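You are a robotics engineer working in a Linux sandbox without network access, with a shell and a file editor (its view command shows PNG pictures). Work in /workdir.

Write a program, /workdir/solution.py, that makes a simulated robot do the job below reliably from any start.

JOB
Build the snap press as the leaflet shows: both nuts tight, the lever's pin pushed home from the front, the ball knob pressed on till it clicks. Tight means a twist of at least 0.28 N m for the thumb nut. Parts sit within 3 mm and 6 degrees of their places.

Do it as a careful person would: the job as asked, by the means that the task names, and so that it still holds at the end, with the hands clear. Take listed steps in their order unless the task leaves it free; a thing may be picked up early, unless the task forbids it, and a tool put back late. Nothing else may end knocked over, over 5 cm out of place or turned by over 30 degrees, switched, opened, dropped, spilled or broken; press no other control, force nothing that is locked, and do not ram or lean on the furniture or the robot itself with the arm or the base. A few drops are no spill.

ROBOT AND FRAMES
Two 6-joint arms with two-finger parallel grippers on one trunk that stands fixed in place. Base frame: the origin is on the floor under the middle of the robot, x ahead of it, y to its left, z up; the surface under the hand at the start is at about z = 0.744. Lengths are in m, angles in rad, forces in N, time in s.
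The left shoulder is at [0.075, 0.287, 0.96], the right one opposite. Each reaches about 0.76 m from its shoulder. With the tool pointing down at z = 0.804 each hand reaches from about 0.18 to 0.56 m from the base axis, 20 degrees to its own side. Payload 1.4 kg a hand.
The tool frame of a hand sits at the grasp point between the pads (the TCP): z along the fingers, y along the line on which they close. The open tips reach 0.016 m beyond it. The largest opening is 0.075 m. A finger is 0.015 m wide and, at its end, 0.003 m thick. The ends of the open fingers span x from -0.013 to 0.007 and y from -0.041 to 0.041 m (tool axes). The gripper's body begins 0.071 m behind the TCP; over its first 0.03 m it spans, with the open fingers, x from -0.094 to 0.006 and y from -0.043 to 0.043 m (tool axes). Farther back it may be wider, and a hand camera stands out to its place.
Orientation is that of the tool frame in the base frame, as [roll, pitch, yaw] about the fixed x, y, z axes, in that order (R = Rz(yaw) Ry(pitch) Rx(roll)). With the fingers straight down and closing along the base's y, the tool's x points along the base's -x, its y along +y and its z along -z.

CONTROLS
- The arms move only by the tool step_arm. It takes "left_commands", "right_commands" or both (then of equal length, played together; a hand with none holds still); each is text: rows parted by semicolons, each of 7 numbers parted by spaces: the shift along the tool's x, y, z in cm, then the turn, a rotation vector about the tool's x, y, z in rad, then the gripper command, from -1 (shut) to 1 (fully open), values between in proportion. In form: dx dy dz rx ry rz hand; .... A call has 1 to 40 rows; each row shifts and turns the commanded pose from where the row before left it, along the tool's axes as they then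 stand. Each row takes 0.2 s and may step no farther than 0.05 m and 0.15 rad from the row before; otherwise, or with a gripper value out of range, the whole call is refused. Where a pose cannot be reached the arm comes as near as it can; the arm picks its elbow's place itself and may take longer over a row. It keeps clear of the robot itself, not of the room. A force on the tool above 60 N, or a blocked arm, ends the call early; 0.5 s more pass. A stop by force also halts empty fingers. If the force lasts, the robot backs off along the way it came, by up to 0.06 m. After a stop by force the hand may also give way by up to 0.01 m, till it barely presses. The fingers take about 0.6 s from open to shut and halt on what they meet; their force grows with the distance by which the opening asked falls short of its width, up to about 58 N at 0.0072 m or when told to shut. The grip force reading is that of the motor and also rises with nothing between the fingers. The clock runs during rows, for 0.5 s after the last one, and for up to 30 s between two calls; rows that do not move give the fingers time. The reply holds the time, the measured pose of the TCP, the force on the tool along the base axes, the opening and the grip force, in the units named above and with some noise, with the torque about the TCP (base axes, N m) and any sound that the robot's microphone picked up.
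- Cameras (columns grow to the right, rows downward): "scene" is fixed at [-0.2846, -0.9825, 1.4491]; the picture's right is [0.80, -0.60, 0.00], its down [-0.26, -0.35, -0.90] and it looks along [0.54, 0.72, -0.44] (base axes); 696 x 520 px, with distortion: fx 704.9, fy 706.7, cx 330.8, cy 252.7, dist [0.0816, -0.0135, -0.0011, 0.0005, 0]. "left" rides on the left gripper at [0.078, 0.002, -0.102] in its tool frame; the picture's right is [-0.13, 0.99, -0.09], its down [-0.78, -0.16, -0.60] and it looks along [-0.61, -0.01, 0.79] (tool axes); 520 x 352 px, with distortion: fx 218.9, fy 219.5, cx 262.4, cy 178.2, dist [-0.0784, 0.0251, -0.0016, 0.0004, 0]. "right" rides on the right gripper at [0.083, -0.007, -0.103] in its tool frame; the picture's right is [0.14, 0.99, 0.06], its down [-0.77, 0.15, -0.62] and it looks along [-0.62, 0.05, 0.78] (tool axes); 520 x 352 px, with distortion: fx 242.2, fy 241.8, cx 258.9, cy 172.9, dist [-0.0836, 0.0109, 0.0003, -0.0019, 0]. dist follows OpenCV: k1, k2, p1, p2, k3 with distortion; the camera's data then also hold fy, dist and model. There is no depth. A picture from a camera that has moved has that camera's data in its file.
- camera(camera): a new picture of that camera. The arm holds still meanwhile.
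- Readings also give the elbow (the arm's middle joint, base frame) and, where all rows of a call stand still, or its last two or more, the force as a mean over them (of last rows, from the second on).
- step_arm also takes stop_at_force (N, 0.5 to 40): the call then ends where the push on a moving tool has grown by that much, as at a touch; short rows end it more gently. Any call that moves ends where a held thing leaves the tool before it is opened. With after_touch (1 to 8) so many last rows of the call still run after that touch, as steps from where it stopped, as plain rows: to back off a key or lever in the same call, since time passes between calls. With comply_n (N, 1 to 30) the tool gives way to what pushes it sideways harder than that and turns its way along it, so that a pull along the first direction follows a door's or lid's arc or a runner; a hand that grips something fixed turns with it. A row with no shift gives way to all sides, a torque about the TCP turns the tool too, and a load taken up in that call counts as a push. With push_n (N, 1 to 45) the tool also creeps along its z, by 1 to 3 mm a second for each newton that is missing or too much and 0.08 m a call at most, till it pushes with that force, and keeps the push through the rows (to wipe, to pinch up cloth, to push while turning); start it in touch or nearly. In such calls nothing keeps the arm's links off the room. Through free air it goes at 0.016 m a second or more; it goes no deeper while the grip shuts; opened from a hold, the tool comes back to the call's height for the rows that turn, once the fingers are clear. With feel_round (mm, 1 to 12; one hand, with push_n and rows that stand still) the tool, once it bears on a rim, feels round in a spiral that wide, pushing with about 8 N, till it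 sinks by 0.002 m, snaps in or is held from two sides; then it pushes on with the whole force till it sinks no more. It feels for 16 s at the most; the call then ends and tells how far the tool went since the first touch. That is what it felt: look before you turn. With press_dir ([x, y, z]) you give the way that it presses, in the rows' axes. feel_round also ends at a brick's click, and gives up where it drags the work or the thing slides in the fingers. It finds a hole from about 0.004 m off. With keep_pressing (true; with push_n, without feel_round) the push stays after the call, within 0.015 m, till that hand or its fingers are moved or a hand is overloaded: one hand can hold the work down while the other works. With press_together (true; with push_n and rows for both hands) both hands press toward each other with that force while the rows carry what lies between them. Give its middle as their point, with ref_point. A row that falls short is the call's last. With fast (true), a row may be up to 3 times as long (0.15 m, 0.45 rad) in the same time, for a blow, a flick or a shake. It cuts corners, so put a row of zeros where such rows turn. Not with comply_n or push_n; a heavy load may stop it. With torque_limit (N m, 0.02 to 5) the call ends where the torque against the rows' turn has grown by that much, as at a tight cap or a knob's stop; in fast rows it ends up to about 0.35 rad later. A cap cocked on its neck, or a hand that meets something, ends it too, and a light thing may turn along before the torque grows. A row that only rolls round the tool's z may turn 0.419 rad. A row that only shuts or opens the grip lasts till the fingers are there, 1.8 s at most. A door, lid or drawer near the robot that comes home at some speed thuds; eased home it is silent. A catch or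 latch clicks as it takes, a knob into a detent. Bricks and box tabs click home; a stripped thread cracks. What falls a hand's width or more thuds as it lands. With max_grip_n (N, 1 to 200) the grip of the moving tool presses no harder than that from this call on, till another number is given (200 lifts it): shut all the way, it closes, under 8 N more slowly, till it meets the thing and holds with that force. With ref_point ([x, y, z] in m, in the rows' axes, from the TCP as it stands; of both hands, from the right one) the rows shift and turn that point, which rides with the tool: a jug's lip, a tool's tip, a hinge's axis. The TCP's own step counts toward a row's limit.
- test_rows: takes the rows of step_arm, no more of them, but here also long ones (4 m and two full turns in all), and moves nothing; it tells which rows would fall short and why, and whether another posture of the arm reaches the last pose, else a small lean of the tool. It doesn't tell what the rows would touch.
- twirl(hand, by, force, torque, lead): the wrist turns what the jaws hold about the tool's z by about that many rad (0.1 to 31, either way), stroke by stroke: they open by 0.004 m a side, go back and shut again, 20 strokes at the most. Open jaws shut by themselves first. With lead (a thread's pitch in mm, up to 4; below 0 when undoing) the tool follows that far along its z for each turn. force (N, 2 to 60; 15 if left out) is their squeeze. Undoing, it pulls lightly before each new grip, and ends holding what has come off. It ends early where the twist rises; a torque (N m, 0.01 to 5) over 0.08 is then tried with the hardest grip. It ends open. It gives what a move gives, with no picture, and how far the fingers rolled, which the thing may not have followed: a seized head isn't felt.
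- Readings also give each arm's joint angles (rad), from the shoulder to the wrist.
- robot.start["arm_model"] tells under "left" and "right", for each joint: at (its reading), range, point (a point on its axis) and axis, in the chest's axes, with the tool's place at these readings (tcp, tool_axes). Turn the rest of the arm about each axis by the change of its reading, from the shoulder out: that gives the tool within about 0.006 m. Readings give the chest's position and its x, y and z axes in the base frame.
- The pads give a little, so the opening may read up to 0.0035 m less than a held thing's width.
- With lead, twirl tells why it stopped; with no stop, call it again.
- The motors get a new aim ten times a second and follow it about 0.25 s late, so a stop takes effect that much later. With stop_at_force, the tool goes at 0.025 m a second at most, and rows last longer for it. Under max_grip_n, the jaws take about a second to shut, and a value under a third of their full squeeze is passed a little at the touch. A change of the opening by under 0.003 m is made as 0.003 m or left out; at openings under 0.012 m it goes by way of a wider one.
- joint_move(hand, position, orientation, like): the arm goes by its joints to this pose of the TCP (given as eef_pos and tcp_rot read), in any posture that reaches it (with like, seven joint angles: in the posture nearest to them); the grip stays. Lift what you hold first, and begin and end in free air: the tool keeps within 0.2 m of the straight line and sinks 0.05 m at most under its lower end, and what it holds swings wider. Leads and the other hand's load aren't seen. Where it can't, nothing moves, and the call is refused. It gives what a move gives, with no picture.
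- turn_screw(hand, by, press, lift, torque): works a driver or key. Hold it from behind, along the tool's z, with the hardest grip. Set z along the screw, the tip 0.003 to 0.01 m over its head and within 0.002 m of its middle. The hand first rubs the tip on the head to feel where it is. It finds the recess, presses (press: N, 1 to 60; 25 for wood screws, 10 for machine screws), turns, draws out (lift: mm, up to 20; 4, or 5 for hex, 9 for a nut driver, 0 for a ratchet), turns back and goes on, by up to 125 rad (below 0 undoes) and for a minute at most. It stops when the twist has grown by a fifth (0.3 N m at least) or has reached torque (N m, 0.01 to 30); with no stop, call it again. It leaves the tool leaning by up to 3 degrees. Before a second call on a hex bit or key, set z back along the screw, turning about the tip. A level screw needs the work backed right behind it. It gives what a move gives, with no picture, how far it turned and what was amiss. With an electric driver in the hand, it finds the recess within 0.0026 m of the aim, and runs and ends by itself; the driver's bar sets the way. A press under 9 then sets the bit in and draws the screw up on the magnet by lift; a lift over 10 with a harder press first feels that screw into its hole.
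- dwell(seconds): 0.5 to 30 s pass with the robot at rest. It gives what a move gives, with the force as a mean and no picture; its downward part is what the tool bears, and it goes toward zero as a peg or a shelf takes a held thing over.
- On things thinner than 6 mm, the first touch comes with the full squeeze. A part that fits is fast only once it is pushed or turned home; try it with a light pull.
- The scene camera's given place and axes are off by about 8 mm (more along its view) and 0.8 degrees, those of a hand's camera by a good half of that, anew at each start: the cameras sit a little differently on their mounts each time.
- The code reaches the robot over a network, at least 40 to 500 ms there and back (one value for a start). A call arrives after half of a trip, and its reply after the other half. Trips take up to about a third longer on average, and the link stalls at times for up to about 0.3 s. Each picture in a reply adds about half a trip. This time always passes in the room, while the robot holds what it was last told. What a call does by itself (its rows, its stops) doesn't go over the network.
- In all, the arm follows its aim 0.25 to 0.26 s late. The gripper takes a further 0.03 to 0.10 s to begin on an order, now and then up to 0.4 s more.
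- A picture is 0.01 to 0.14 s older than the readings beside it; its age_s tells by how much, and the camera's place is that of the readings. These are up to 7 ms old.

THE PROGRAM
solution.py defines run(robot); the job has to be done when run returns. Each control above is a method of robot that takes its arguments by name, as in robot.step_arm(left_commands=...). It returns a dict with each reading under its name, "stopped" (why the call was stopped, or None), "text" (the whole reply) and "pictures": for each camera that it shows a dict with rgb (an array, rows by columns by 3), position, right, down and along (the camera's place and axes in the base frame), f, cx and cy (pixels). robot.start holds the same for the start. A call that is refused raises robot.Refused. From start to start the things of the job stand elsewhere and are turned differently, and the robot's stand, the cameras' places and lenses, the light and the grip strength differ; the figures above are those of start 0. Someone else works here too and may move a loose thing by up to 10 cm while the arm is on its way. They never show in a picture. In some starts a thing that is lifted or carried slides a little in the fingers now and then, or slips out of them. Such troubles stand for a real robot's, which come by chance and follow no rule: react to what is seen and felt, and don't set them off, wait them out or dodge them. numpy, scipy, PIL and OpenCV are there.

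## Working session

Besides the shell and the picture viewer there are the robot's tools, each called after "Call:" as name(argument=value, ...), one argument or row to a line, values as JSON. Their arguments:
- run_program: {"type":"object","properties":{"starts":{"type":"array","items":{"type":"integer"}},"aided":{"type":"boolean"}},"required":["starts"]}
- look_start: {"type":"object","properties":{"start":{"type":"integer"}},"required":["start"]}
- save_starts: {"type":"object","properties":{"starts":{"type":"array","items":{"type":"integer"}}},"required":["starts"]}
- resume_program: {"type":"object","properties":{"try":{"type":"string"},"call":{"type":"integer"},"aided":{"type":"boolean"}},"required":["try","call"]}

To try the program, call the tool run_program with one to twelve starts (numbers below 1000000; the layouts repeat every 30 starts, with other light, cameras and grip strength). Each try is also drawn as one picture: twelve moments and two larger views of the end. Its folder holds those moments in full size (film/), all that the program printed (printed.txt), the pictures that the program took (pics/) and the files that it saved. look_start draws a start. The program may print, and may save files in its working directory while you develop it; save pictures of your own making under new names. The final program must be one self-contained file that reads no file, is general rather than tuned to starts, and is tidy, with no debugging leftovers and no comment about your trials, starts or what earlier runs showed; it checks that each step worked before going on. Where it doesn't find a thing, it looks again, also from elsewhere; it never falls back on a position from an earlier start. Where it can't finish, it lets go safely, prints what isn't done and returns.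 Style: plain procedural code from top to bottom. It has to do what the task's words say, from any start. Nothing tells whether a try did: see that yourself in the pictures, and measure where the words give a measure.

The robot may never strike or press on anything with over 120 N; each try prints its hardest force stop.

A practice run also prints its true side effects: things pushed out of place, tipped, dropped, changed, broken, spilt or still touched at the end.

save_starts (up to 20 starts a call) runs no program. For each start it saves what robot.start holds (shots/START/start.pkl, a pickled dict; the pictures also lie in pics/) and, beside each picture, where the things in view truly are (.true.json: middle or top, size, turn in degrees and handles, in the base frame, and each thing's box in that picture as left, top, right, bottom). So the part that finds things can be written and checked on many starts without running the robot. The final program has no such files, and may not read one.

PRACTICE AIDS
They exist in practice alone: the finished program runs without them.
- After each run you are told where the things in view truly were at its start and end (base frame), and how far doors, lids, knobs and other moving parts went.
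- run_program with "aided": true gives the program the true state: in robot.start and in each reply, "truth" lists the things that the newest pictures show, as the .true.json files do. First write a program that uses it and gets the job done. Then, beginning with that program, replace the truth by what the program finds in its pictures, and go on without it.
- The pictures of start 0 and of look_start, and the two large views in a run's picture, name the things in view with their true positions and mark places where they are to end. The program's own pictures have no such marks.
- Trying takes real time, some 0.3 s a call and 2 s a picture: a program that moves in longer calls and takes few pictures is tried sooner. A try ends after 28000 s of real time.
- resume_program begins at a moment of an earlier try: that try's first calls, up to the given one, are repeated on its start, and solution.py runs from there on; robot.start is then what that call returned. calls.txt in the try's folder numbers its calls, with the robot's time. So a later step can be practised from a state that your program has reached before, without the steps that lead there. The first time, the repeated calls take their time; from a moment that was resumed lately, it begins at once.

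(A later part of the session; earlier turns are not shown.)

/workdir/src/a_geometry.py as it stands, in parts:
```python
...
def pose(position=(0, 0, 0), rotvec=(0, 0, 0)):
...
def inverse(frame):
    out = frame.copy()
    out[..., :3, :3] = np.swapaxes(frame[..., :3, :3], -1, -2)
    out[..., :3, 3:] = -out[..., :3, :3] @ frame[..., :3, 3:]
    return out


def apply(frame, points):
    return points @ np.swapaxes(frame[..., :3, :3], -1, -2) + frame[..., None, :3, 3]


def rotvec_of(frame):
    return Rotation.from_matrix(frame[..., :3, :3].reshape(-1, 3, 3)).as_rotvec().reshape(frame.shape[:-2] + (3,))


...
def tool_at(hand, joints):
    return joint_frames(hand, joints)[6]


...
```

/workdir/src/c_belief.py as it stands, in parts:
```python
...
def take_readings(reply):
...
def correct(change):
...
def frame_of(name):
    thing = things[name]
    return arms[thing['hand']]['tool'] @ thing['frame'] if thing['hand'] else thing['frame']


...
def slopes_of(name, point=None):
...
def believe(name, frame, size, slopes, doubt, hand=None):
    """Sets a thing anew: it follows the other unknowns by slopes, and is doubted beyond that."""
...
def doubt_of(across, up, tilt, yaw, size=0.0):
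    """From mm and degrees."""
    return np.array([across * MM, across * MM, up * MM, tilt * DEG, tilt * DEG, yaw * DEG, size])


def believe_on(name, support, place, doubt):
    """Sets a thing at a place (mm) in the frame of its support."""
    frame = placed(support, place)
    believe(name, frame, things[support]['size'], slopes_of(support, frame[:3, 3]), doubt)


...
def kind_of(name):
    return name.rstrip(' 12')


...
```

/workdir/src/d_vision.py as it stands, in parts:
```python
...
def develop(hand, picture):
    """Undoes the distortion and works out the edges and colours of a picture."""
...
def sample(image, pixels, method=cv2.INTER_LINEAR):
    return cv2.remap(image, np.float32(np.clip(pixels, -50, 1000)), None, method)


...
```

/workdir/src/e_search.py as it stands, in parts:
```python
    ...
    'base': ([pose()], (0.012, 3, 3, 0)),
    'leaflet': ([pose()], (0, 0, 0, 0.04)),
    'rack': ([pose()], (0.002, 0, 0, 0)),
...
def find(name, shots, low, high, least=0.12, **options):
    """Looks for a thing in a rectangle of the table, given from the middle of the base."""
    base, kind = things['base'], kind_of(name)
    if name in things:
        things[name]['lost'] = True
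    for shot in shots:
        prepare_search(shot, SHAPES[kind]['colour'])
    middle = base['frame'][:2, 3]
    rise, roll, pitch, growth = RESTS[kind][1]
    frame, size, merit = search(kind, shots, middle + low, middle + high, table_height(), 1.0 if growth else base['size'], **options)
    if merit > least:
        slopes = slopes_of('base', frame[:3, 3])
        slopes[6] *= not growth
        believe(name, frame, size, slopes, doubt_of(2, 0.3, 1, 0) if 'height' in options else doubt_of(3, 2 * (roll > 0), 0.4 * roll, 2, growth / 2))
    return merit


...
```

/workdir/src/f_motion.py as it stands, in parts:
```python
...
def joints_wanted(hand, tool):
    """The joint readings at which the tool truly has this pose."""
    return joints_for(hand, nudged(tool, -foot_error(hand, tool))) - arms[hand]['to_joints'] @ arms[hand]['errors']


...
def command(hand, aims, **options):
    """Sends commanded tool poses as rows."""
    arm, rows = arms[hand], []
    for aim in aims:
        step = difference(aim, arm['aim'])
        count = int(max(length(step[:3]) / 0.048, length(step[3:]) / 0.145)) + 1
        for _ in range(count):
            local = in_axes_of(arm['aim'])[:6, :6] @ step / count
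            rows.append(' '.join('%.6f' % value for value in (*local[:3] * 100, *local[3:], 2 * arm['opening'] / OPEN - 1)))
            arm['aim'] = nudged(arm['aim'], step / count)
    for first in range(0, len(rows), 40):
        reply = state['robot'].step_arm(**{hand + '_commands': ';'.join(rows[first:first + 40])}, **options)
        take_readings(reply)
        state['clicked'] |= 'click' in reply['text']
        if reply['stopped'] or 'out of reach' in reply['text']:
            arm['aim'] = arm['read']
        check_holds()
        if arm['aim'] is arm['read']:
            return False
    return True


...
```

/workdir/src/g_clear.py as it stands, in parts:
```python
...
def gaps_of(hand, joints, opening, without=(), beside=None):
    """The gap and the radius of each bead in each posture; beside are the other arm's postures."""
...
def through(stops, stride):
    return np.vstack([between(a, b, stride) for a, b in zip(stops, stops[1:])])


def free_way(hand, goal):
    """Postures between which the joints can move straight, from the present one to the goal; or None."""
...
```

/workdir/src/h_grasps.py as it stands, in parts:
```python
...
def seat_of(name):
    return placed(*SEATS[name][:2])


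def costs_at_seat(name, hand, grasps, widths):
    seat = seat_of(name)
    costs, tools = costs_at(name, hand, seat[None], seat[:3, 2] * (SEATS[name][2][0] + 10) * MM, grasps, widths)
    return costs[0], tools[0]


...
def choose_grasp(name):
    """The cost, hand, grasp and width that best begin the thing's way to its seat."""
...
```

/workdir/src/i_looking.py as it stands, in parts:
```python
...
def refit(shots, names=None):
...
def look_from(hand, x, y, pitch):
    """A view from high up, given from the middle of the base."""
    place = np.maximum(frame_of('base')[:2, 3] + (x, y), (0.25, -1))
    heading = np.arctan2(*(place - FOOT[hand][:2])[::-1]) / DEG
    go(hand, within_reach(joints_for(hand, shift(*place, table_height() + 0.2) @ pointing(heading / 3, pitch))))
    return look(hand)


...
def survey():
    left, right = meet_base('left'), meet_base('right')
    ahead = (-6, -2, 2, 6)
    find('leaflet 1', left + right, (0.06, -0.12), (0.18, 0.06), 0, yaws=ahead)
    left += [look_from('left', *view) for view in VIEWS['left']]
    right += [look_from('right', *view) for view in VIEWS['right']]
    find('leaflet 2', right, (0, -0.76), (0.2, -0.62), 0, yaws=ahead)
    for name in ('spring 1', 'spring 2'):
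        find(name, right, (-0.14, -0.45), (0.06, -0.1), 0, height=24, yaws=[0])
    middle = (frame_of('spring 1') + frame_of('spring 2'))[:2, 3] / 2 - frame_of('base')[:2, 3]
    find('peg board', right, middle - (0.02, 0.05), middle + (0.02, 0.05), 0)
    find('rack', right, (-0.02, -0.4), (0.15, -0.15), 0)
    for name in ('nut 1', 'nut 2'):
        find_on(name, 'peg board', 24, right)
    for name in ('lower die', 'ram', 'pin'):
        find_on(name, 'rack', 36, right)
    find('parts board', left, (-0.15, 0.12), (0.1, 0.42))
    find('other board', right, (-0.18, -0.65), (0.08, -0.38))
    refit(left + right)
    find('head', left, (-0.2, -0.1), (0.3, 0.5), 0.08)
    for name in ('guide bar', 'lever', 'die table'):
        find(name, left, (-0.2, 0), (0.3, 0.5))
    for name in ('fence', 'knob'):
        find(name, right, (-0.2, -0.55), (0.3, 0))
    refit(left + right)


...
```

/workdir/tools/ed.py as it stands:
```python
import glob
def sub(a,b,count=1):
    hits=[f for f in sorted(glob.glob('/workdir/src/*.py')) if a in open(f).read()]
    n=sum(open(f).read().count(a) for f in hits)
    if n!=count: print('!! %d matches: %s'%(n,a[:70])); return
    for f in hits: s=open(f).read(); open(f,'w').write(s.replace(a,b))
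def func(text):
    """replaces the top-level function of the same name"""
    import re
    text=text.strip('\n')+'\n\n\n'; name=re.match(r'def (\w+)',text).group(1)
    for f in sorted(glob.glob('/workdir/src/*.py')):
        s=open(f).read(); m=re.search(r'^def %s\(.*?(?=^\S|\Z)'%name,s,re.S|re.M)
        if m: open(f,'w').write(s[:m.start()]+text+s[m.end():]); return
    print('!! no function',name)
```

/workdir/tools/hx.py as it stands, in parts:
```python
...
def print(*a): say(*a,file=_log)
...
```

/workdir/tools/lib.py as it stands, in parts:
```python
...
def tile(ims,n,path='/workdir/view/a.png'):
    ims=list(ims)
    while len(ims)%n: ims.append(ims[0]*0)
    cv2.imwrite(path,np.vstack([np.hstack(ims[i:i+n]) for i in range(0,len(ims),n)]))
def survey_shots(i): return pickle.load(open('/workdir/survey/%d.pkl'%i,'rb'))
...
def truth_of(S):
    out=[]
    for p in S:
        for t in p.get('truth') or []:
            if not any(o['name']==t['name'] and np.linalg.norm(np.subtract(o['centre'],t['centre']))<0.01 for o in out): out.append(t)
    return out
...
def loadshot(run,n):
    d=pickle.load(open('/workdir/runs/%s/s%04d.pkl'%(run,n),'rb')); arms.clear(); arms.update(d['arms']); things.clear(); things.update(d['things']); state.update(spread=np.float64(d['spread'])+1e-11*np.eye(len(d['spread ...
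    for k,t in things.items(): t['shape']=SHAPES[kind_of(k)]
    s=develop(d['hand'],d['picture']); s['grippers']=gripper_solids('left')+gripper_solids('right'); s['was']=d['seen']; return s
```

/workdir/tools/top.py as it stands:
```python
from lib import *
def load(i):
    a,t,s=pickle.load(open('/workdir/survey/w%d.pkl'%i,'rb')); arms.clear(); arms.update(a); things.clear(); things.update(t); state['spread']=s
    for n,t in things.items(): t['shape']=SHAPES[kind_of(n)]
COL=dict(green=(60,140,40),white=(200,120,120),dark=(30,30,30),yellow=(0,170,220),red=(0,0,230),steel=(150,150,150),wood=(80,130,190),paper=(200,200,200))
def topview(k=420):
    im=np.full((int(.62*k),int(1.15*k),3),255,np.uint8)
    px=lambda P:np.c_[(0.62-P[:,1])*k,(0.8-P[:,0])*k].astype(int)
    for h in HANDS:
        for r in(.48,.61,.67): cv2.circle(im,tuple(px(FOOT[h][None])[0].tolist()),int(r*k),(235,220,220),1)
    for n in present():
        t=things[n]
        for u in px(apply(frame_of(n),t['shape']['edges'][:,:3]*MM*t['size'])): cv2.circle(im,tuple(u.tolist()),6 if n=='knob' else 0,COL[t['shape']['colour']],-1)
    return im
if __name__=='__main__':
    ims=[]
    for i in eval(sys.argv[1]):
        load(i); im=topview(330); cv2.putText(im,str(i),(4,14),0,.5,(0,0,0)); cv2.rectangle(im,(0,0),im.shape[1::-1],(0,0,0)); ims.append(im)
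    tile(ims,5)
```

View /workdir/view/a.png

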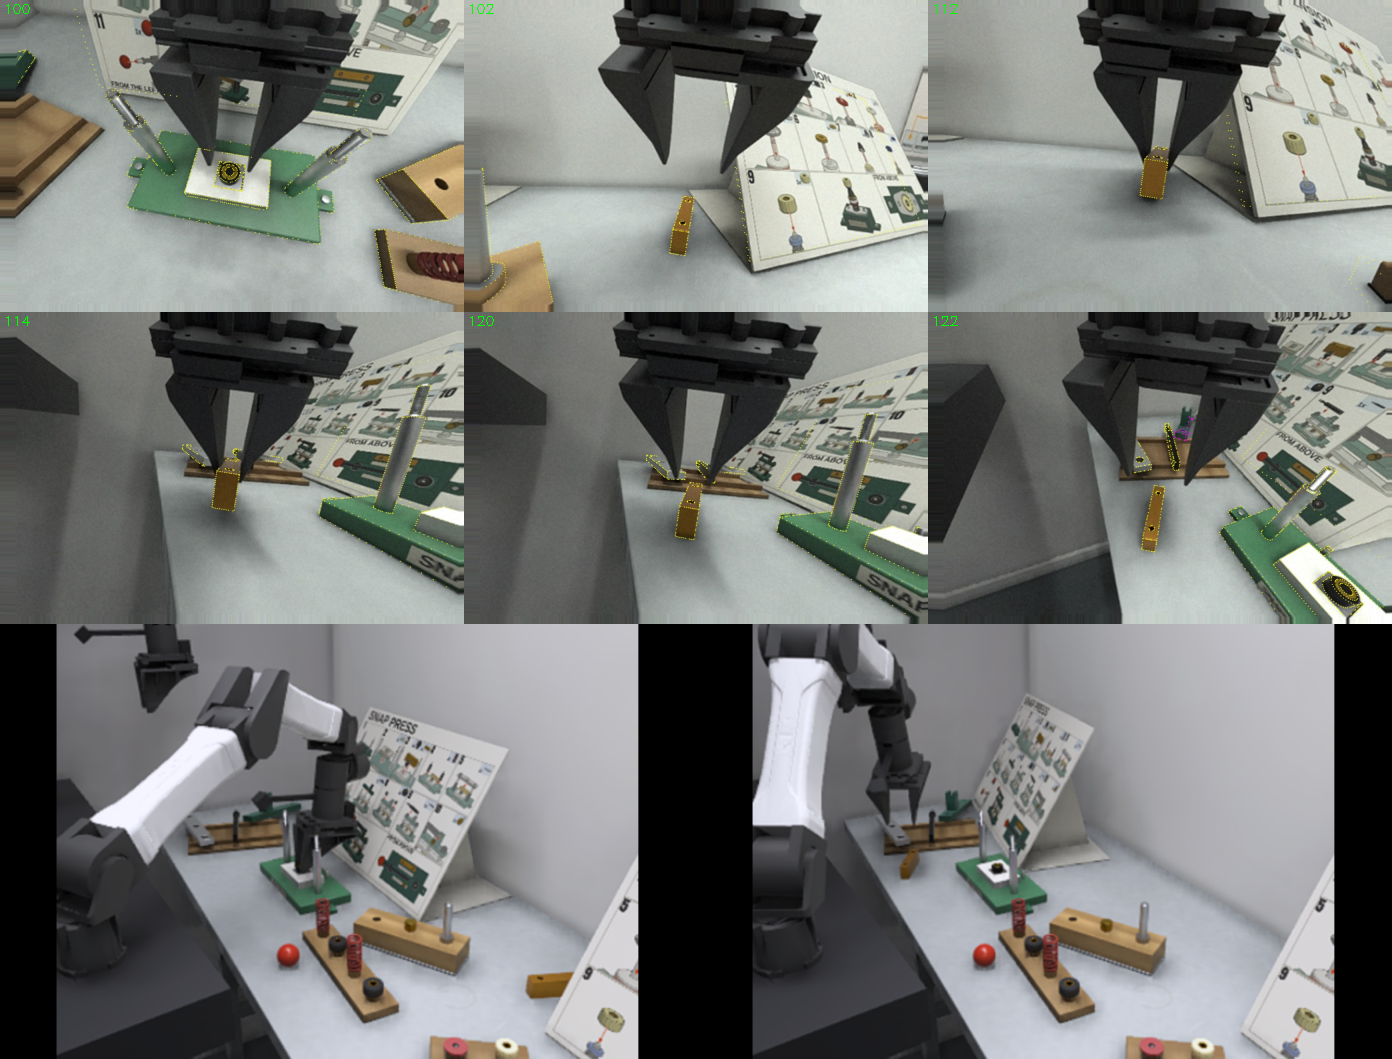

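```bash
cd /workdir/tools; python - <<E
from lib import *
s=loadshot('026_start18',112)
B=frame_of('base')
for n in things:
    if 'leaf' in n: f=inverse(B)@frame_of(n); print(n,f[:3,3],rotvec_of(f)/DEG,things[n]['size'],things[n]['lost'])
print(B[:3,3],rotvec_of(B)/DEG, arms['right']['joints'])
q0=arms['right']['joints']
d=pickle.load(open('/workdir/runs/026_start18/s0114.pkl','rb')); q1=d['arms']['right']['joints']; print(q1)
for k in range(4):
    st=free_way('right',q1); p=through(st,STRIDE)
    g=gaps_of('right',p,0.015)[0].min(1)
    print(len(p),(g*1000).round().astype(int)); print((tool_at('right',st)[:,:3,3]).tolist())
ims=[]
for n in (5,9,16,20,72,100):
    import glob
    f=min(glob.glob('/workdir/runs/026_start18/a[0-9]*.jpg'),key=lambda f:abs(int(f[-9:-5])-n)); ims.append(cv2.resize(cv2.imread(f),None,fx=.5,fy=.5,interpolation=cv2.INTER_AREA))
tile(ims,3)
E
```

```text
leaflet 1 [0.123 0.03  0.   ] [-0.    -0.     2.734] 0.8997019484290752 False
leaflet 2 [ 0.121 -0.685  0.   ] [-0.    -0.     3.853] 0.9081363498262908 False
[ 0.436 -0.066  0.734] [-0.    0.   -5.48] [-0.416  0.783  0.229 -0.28  -0.008  0.021]
[ 0.991  0.534  0.637 -0.456  0.003  0.037]
27 [23 33 38 37 40 40 29 14 24 36 40 40 24 16 19 25 40 33 29 39 34 40 40 40 40 29 10]
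[[0.5504178197870894, -0.517288441337854, 0.7779032181135552], [0.5647878141683719, -0.38085102609152793, 0.8832321315081747], [0.3481167525269702, -0.02688842226714614, 0.9360308781563267], [0.3090618997821993, 0.083936519846629, 0.7942996792575298]]
29 [20 29 37 40 40 37 28 34 40 33 32 40 40 40 27 29 37 28 31 34 40 40 40 40 40 40 40 31 10]
[[0.5504178197870894, -0.517288441337854, 0.7779032181135552], [0.5438068908022754, -0.46774965381239114, 0.8818402885288494], [0.3080366932317153, 0.030748739302085625, 0.9438115748765441], [0.3090618997821993, 0.083936519846629, 0.7942996792575298]]
27 [23 26 21 17 40 40 35 38 40 38 19 30 40 40 34 32 40 16 17 40 40 40 40 40 40 35 10]
[[0.5504178197870894, -0.517288441337854, 0.7779032181135552], [0.5364139056738911, -0.5178457292296865, 0.8947801151386855], [0.3104941235689559, 0.062003296402766465, 0.9270953601346466], [0.3090618997821993, 0.083936519846629, 0.7942996792575298]]
29 [17 21 21 17 12 40 40 40 40 40 37 19 31 40 40 40 39 40 36 37 40 40 40 40 40 40 40 34 10]
[[0.5504178197870894, -0.517288441337854, 0.7779032181135552], [0.545941440600453, -0.5249677298605968, 0.9052928497272075], [0.31257089681522077, 0.06379843932623697, 0.9472641465643218], [0.3090618997821993, 0.083936519846629, 0.7942996792575298]]
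```

View /workdir/view/a.png

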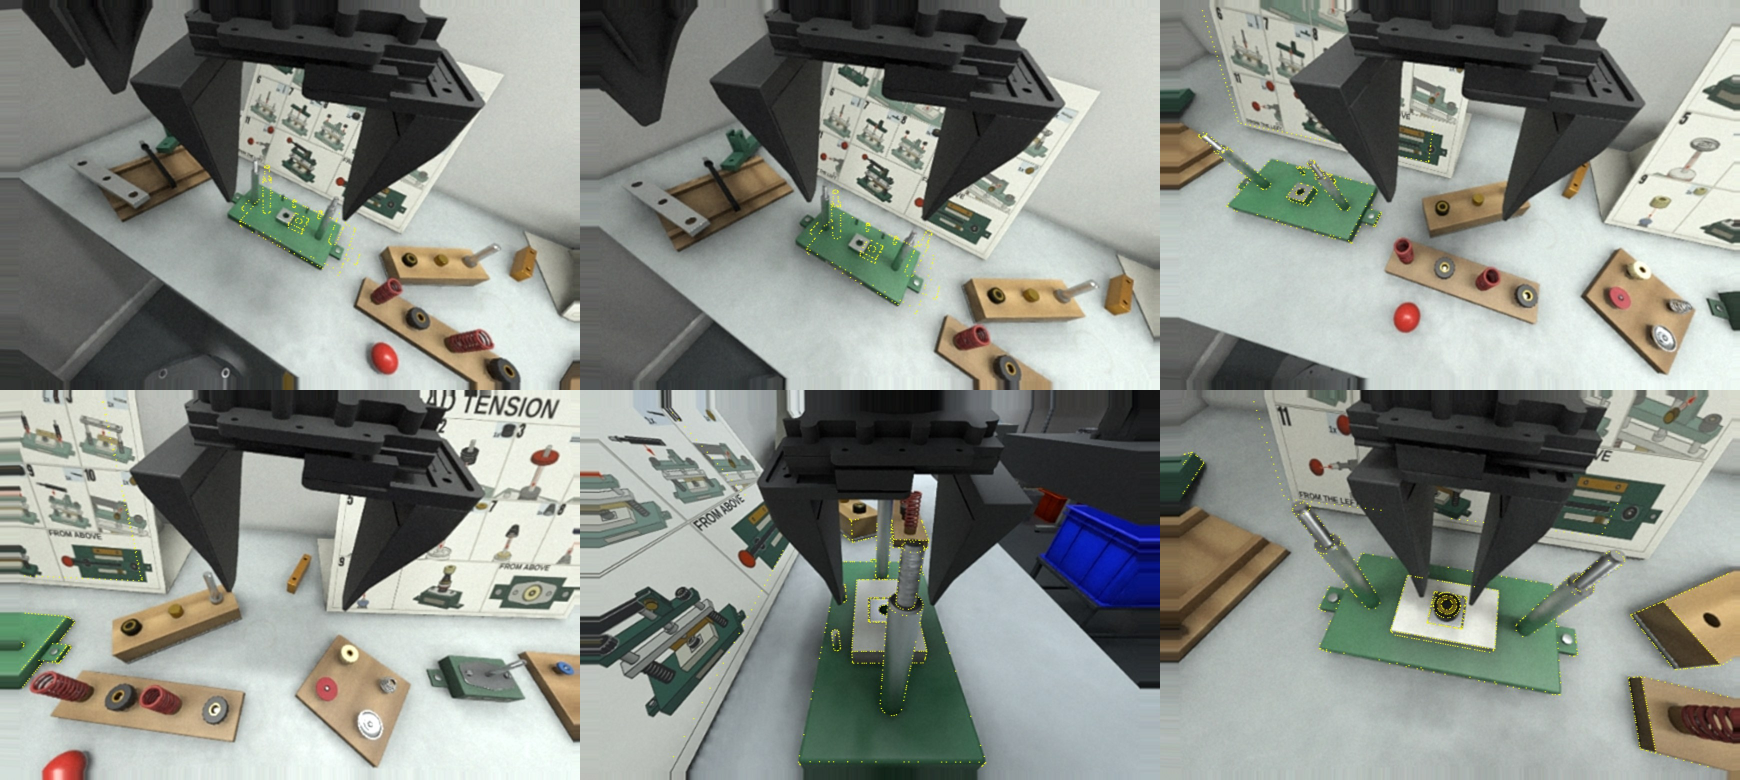

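```bash
cd /workdir/tools; cat d1.py; cat par.sh; cat p1.py; python - <<E
from lib import *
for i in range(0,30,3):
    T=truth_of(survey_shots(i))
    print(i,[(t['name'][:12],np.round(t['size'],3).tolist(),t.get('turn',t.get('yaw'))) for t in T if 'leaf' in t['name'] or 'guide bar'==t['name']])
print(sorted({t['name'] for t in T})); print([t for t in T if 'leaf' in t['name']][:1])
E
```

```text
from lib import *
TN={'die table':'die table','fence':'edge fence','guide bar':'guide bar','head':'press head','lever':'press lever','knob':'ball knob','rack':'pin rack','peg board':'peg board','parts board':'parts board','leaflet':'leaflet','spring':'return spring','nut':'thumb nut','lower die':'lower die','pin':'pivot pin','ram':'ram'}
PEG=('spring 1','spring 2','nut 1','nut 2')
def err(n,T):
    sh=things[n]['shape']; c=apply(frame_of(n),((sh['low']+sh['high'])/2*MM*things[n]['size'])[None])[0]
    if kind_of(n)=='leaflet': c=placed(n,shift(98,0,135))[:3,3]
    d=[c-t['centre'] for t in T if t['name']==TN.get(kind_of(n))]
    return min(d,key=length)*1000 if d else np.zeros(3)*np.nan
def refit(shots,names=None):
    for s in shots:
        take_readings(s['readings'])
        for n in names or present():
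            if kind_of(n) not in('leaflet','parts board','other board'): fit_thing(s,n)
def detect(i):
    S=survey_shots(i); fake_begin(S); shots=[]
    for p in S[:12]:
        take_readings(p['state']); s=develop(p['name'],p); fit_fingers(s); s['camera']=camera_frame(p['name']); shots.append(s)
    M={}
    for k,h in enumerate(HANDS): M[h]=find_base(h,[shots[8+k],shots[10+k]])
    order=[shots[j] for j in(10,11,8,9,6,7,0,1,2,3,4,5)]
    refit(order); L=shots[0::2]; R=shots[1::2]
    for n,sh,lo,hi,o in(('leaflet 1',shots[2:6]+shots[8:],(0.06,-0.12),(0.18,0.06),dict(yaws=(-6,-2,2,6))),('leaflet 2',R,(0.0,-0.76),(0.2,-0.62),dict(yaws=(-6,-2,2,6))),
        *[(n,R,(-0.14,-0.45),(0.06,-0.1),dict(height=24,yaws=[0])) for n in PEG[:2]],('peg board',R,None,None,{}),*[(n,R,None,None,dict(height=24,yaws=[0])) for n in PEG[2:]],('rack',R,(-0.02,-0.4),(0.15,-0.15),{}),*[(n,R,None,None,dict(height=36,yaws=[0])) for n in('lower die','ram','pin')],('parts board',L,(-0.15,0.12),(0.1,0.42),{}),('other board',R,(-0.18,-0.65),(0.08,-0.38),{}),(None,)*5,
        ('head',L,(-0.2,-0.1),(0.35,0.55),{}),('guide bar',L,(-0.2,0),(0.35,0.55),{}),('lever',L,(-0.2,0),(0.35,0.55),{}),('die table',L,(-0.2,-0.1),(0.35,0.55),{}),('fence',R,(-0.2,-0.6),(0.35,0),{}),('knob',R,(-0.2,-0.45),(0.35,0),{})):
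        if n is None: refit(order); continue
        if lo is None:
            c,w=(np.mean([frame_of(k)[:2,3] for k in PEG[:2]],0),np.array([0.02,0.05])) if n=='peg board' else (frame_of(b:='peg board' if n in PEG else 'rack')[:2,3],np.abs(frame_of(b)[:2,1])*(SHAPES[b]['high'][1]-22)*MM+0.005)
            c=c-frame_of('base')[:2,3]; lo,hi=c-w,c+w
        M[n]=find(n,sh,lo,hi,least=0,**o)
    refit(order)
    return S,shots,M
if __name__=='__main__':
    for i in eval(sys.argv[1]):
        t0=time.time(); S,shots,M=detect(i); T=truth_of(S)
        print(i,'%.0fs'%(time.time()-t0),'s%.3f'%(things['base']['size']-max([t for t in T if t['name']=='guide bar'][0]['size'])/.176),' '.join('%s%.2f'%(h[0],M[h][1]*M[h][0]) for h in HANDS),' '.join('%s%.0f%s'%(n[:2],M[n]*100,'!%.0f'%e if e>(16 if n[:3] not in('lea','peg','par') else 18) and n!='leaflet 2' else '') for n in present() if n in M for e in [length(err(n,T)-err('rack',T))]),flush=True)
        tile([draw(shots[j],1.15) for j in(0,10,3)],3,'/workdir/view/d%d.png'%i)
        pickle.dump((arms,things,state['spread']),open('/workdir/survey/w%d.pkl'%i,'wb'))
#!/bin/bash
# par.sh script  : runs even and odd layouts side by side
export OMP_NUM_THREADS=1 OPENBLAS_NUM_THREADS=1; cd /workdir/tools
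python $1 "range(0,30,2)" $2 > /tmp/o0 2>&1 & python $1 "range(1,30,2)" $2 > /tmp/o1 2>&1; wait; cat /tmp/o0 /tmp/o1 | sort -s -n -k1,1
from top import *
PARK={'left':shift(0.3,0.28,1.03)@pointing(),'right':shift(0.3,-0.34,1.03)@pointing()}
def put(h,q): arms[h]['joints']=q; correct(np.zeros(len(state['spread'])))
for i in eval(sys.argv[1]):
    load(i); t0=time.time(); out=[]
    for h in HANDS: put(h,joints_for(h,PARK[h])); arms[h]['opening']=0
    for n in SEATS:
        things['head']['lost']=list(SEATS).index(n)<7
        c,h,G,w,re=choose_grasp(n)
        T=frame_of(n)@G
        out.append('%s:%s%.0f%s%.1f'%(n[:2],h[0].upper(),np.arccos(-T[2,2])/DEG,'*' if re else '/',c))
        if n=='lever':
            T=costs_at_seat(n,h,G[None],np.array([w]))[1][0]; put(h,joints_wanted(h,T)); arms[h]['width']=w
            believe(n,seat_of(n),things[n]['size'],slopes_of('base'),doubt_of(0,0,0,0),h)
        else: things[n]['frame']=seat_of(n)
        if n=='pin':
            h=things['lever']['hand']; believe_on('lever',*SEATS['lever'][:2],doubt_of(0,0,0,0)); put(h,joints_for(h,PARK[h]))
    print(i,'%.0fs'%(time.time()-t0),' '.join(out),flush=True)
0 [('guide bar', [0.168, 0.029, 0.011], 93.0), ('leaflet', [0.401, 0.184, 0.253], -89.0)]
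3 [('guide bar', [0.173, 0.029, 0.012], -76.0)]
6 [('guide bar', [0.174, 0.03, 0.012], 102.0), ('leaflet', [0.43, 0.197, 0.272], -91.0)]
9 [('guide bar', [0.174, 0.03, 0.012], -52.0)]
12 [('guide bar', [0.175, 0.03, 0.012], -97.0)]
15 [('guide bar', [0.175, 0.03, 0.012], 92.0)]
18 [('guide bar', [0.172, 0.029, 0.012], 85.0), ('leaflet', [0.425, 0.195, 0.269], -95.0)]
21 [('guide bar', [0.171, 0.029, 0.012], 115.0), ('leaflet', [0.428, 0.196, 0.271], -91.0)]
24 [('guide bar', [0.173, 0.029, 0.012], -52.0)]
27 [('guide bar', [0.172, 0.029, 0.012], 92.0), ('leaflet', [0.434, 0.199, 0.274], -91.0)]
['ball knob', 'cone spring', 'die table', 'edge fence', 'felt washer', 'guide bar', 'leaflet', 'lower die', 'parts board', 'peg board', 'pin rack', 'pivot pin', 'press head', 'press lever', 'ram', 'return spring', 'tension disc', 'thumb nut']
[{'name': 'leaflet', 'centre': [0.61, 0.104, 0.869], 'size': [0.434, 0.199, 0.274], 'yaw': -91.0, 'tilt': 0, 'foot_top_z': [0.732, 1.006]}]
```

```bash
cd /workdir/tools; cat top.py; cat > /tmp/a.py <<E
from top import *
ims=[]
for i in (0,6,18,21):
    load(i); S=survey_shots(i)
    for n,j in (('leaflet 1',None),('leaflet 2',None)):
        best=None
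        for p in S[:12]:
            take_readings(dict(p['state'])); s=develop(p['name'],p)
            u,v=np.meshgrid(np.linspace(260,-260,520),np.linspace(1.1,-.1,300))
            P=np.c_[148*v.ravel(),u.ravel(),9+260*v.ravel()]*MM*things[n]['size']
            Q=apply(inverse(s['camera'])@frame_of(n),P); px=(Q[:,:2]/np.maximum(Q[:,2:],.01)*s['f']+CANVAS/2).reshape(300,520,2)
            c=sample(s['clear'],px); im=sample(s['rgb'],px)*c[...,None]
            if best is None or c.sum()>best[0]: best=(c.sum(),im)
        ims.append(np.uint8(np.clip(best[1][...,::-1],0,255)))
tile(ims,4)
E
python - < /tmp/a.py
```

```text
from lib import *
def load(i):
    a,t,s=pickle.load(open('/workdir/survey/w%d.pkl'%i,'rb')); arms.clear(); arms.update(a); things.clear(); things.update(t); state['spread']=s
    for n,t in things.items(): t['shape']=SHAPES[kind_of(n)]
COL=dict(green=(60,140,40),white=(200,120,120),dark=(30,30,30),yellow=(0,170,220),red=(0,0,230),steel=(150,150,150),wood=(80,130,190),paper=(200,200,200))
def topview(k=420):
    im=np.full((int(.62*k),int(1.15*k),3),255,np.uint8)
    px=lambda P:np.c_[(0.62-P[:,1])*k,(0.8-P[:,0])*k].astype(int)
    for h in HANDS:
        for r in(.48,.61,.67): cv2.circle(im,tuple(px(FOOT[h][None])[0].tolist()),int(r*k),(235,220,220),1)
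    for n in present():
        t=things[n]
        for u in px(apply(frame_of(n),t['shape']['edges'][:,:3]*MM*t['size'])): cv2.circle(im,tuple(u.tolist()),6 if n=='knob' else 0,COL[t['shape']['colour']],-1)
    return im
if __name__=='__main__':
    ims=[]
    for i in eval(sys.argv[1]):
        load(i); im=topview(330); cv2.putText(im,str(i),(4,14),0,.5,(0,0,0)); cv2.rectangle(im,(0,0),im.shape[1::-1],(0,0,0)); ims.append(im)
    tile(ims,5)Traceback (most recent call last):
  File "<stdin>", line 8, in <module>
  File "/workdir/src/c_belief.py", line 46, in take_readings
    weight = weight_torques(hand, joints) - reply.setdefault(hand + '_strain', strain_of(hand, joints))
                                                                               ~~~~~~~~~^^^^^^^^^^^^^^
  File "/workdir/src/c_belief.py", line 35, in strain_of
    if not arm['load'].any():
           ~~~^^^^^^^^
KeyError: 'load'
```

View /workdir/view/a.png

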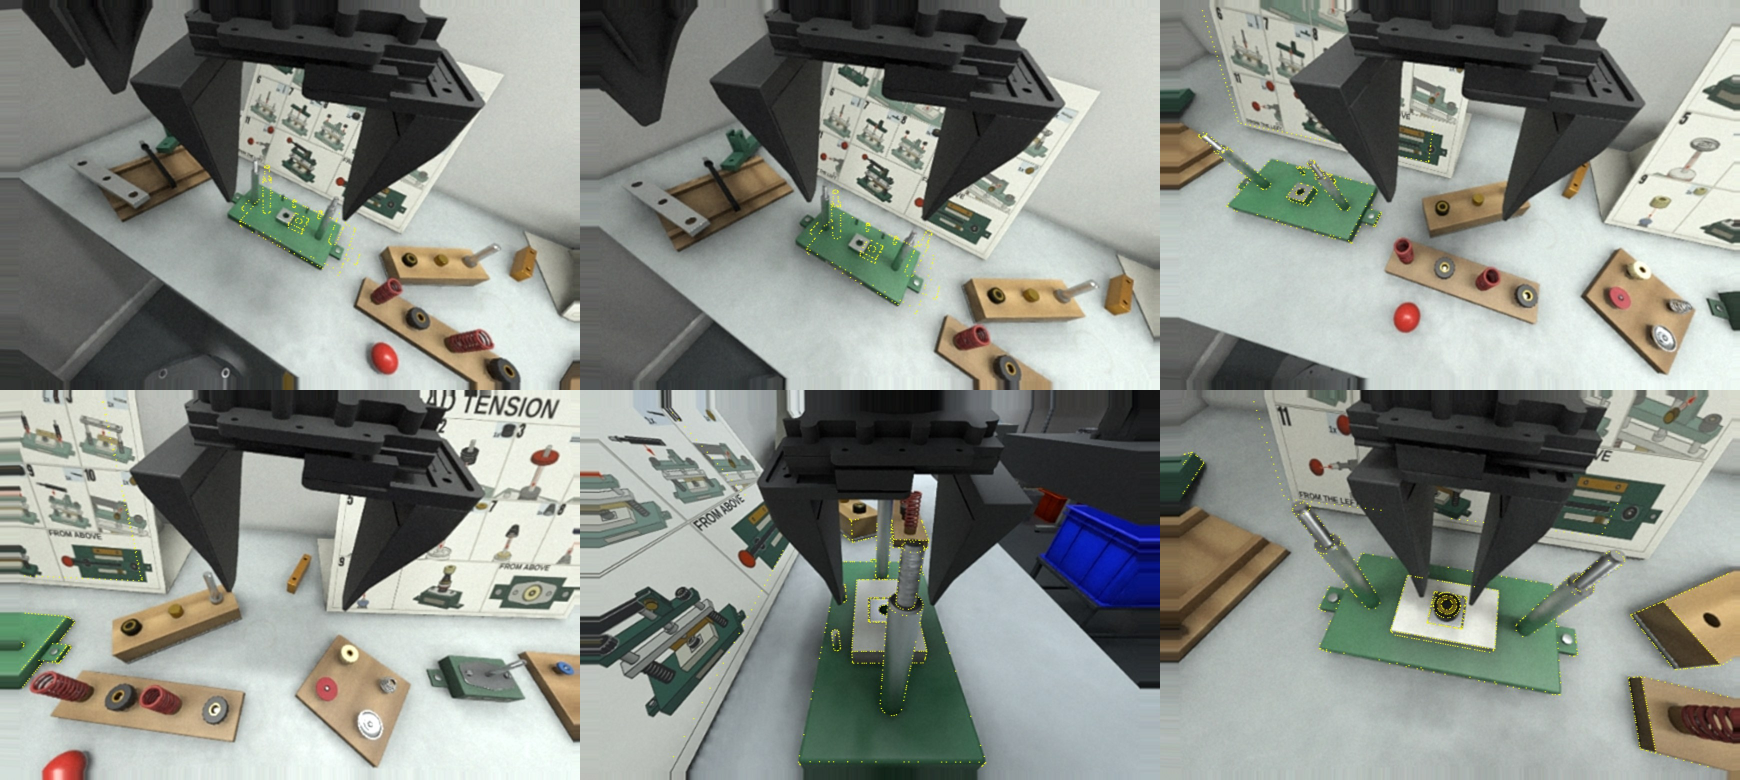

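```bash
cd /workdir/tools; python - <<E
s=open('top.py').read()
s=s.replace("    for n,t in things.items(): t['shape']=SHAPES[kind_of(n)]\n","    for n,t in things.items(): t['shape']=SHAPES[kind_of(n)]; t.setdefault('built',False)\n    for a in arms.values(): a.setdefault('load',np.zeros(6)); a.setdefault('bias',np.zeros(6))\n")
open('top.py','w').write(s)
E
python - < /tmp/a.py && echo ok
```

```text
ok
```

View /workdir/view/a.png

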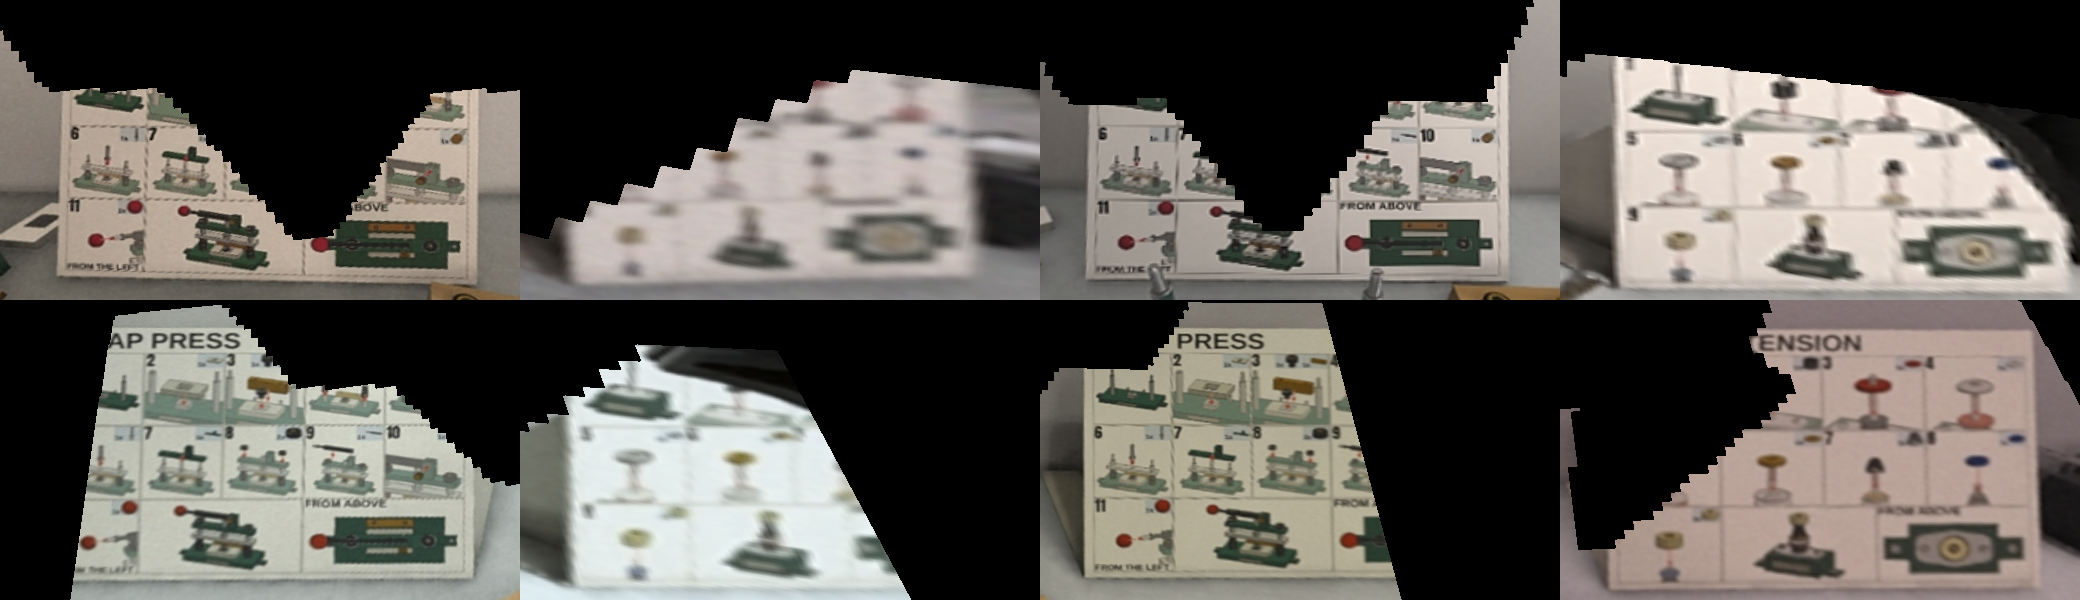

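```bash
cd /workdir/tools
python - <<E
from ed import *
sub("""    find('leaflet 1', left + right, (0.06, -0.12), (0.18, 0.06), 0, yaws=ahead)
    left += [look_from('left', *view) for view in VIEWS['left']]
    right += [look_from('right', *view) for view in VIEWS['right']]
""","""    left += [look_from('left', *view) for view in VIEWS['left']]
    right += [look_from('right', *view) for view in VIEWS['right']]
    refit(left + right)
    find('leaflet 1', left + right, (0.06, -0.12), (0.18, 0.06), 0, yaws=ahead)
""")
sub("'leaflet': ([pose()], (0, 0, 0, 0.04))","'leaflet': ([pose()], (0, 0, 0, 0.02))")
sub("1.0 if growth else base['size']","0.98 if growth else base['size']")
sub("state['clicked'] |= 'click' in reply['text']","state['clicked'] |= 'snap' in reply['text'] or 'click' in reply['text']")
E
cat > p1.py <<E
from top import *
def put(h,q): arms[h]['joints']=q; correct(np.zeros(len(state['spread'])))
for i in eval(sys.argv[1]):
    load(i); t0=time.time(); out=[]
    for h in HANDS: put(h,PARKED[h]); arms[h]['opening']=0
    order=list(SEATS); order[10:12]=['pin','lever']
    for n in order:
        things['head']['lost']=list(SEATS).index(n)<7
        c,h,G,w=choose_grasp(n)
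        T=frame_of(n)@G
        if c>2.5: out.append('%s:%s%.0f/%.1f'%(n[:3],h[0].upper(),np.arccos(-T[2,2])/DEG,c))
        if n in('pin','lever'):
            T=costs_at_seat(n,h,G[None],np.array([w]))[1][0]; put(h,joints_wanted(h,T)); arms[h]['width']=w
            believe(n,seat_of(n),things[n]['size'],slopes_of('base'),doubt_of(0,0,0,0),h); put(h,PARKED[h])
        else: things[n]['frame']=seat_of(n)
        if n=='lever':
            for m in('pin','lever'): believe_on(m,*SEATS[m][:2],doubt_of(0,0,0,0))
    print(i,'%.0fs'%(time.time()-t0),' '.join(out),flush=True)
E
time ./par.sh p1.py; python top.py "range(30)"
```

```text
0 4s die:L15/5.6 hea:L8/6.7
1 3s die:L37/5.0 fen:L178/inf
2 4s die:L0/4.7 low:L179/inf fen:R15/5.9 pin:L178/inf lev:R179/inf
3 2s lev:L1/3.1
4 3s die:L180/inf hea:L7/2.9
5 2s die:L45/5.7 fen:R37/2.8
6 2s die:L22/4.8
7 3s die:L37/7.4 fen:R53/8.7
8 2s die:L31/7.0
9 2s die:L37/5.3 fen:L179/inf
10 3s die:L179/inf fen:R38/4.8 hea:L14/3.3
11 3s die:L15/2.8 low:R5/3.6 pin:L179/inf lev:R178/inf
12 4s die:L179/inf fen:R37/2.7 hea:L23/6.0
13 3s die:L31/6.0 fen:L178/inf
14 3s die:L15/4.2 fen:L179/inf
15 3s die:L22/6.2 fen:R37/3.3
16 2s die:L30/5.5
17 2s die:L180/inf
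18 4s die:L45/6.7 fen:R44/3.9 hea:L11/2.7
19 2s die:L23/3.1 fen:R8/2.5
20 2s die:L22/6.5 fen:R38/2.7 kno:L0/2.8
21 3s die:L23/2.9 hea:L78/inf kno:L180/inf
22 3s die:L15/7.6 fen:R0/4.1
23 3s die:L179/inf hea:L15/2.9
24 3s die:L38/5.6 fen:R30/3.6 hea:L11/3.0
25 4s die:L179/inf fen:R2/3.1 lev:L92/inf
26 3s die:L30/6.1 fen:R37/3.7 kno:R0/3.0
27 3s hea:L180/inf
28 3s die:L23/5.5 hea:L31/3.0 lev:L15/3.6
29 4s die:L44/5.6 fen:R37/3.1 lev:L89/inf
real	0m46.072s
user	1m25.203s
sys	0m0.717s
```

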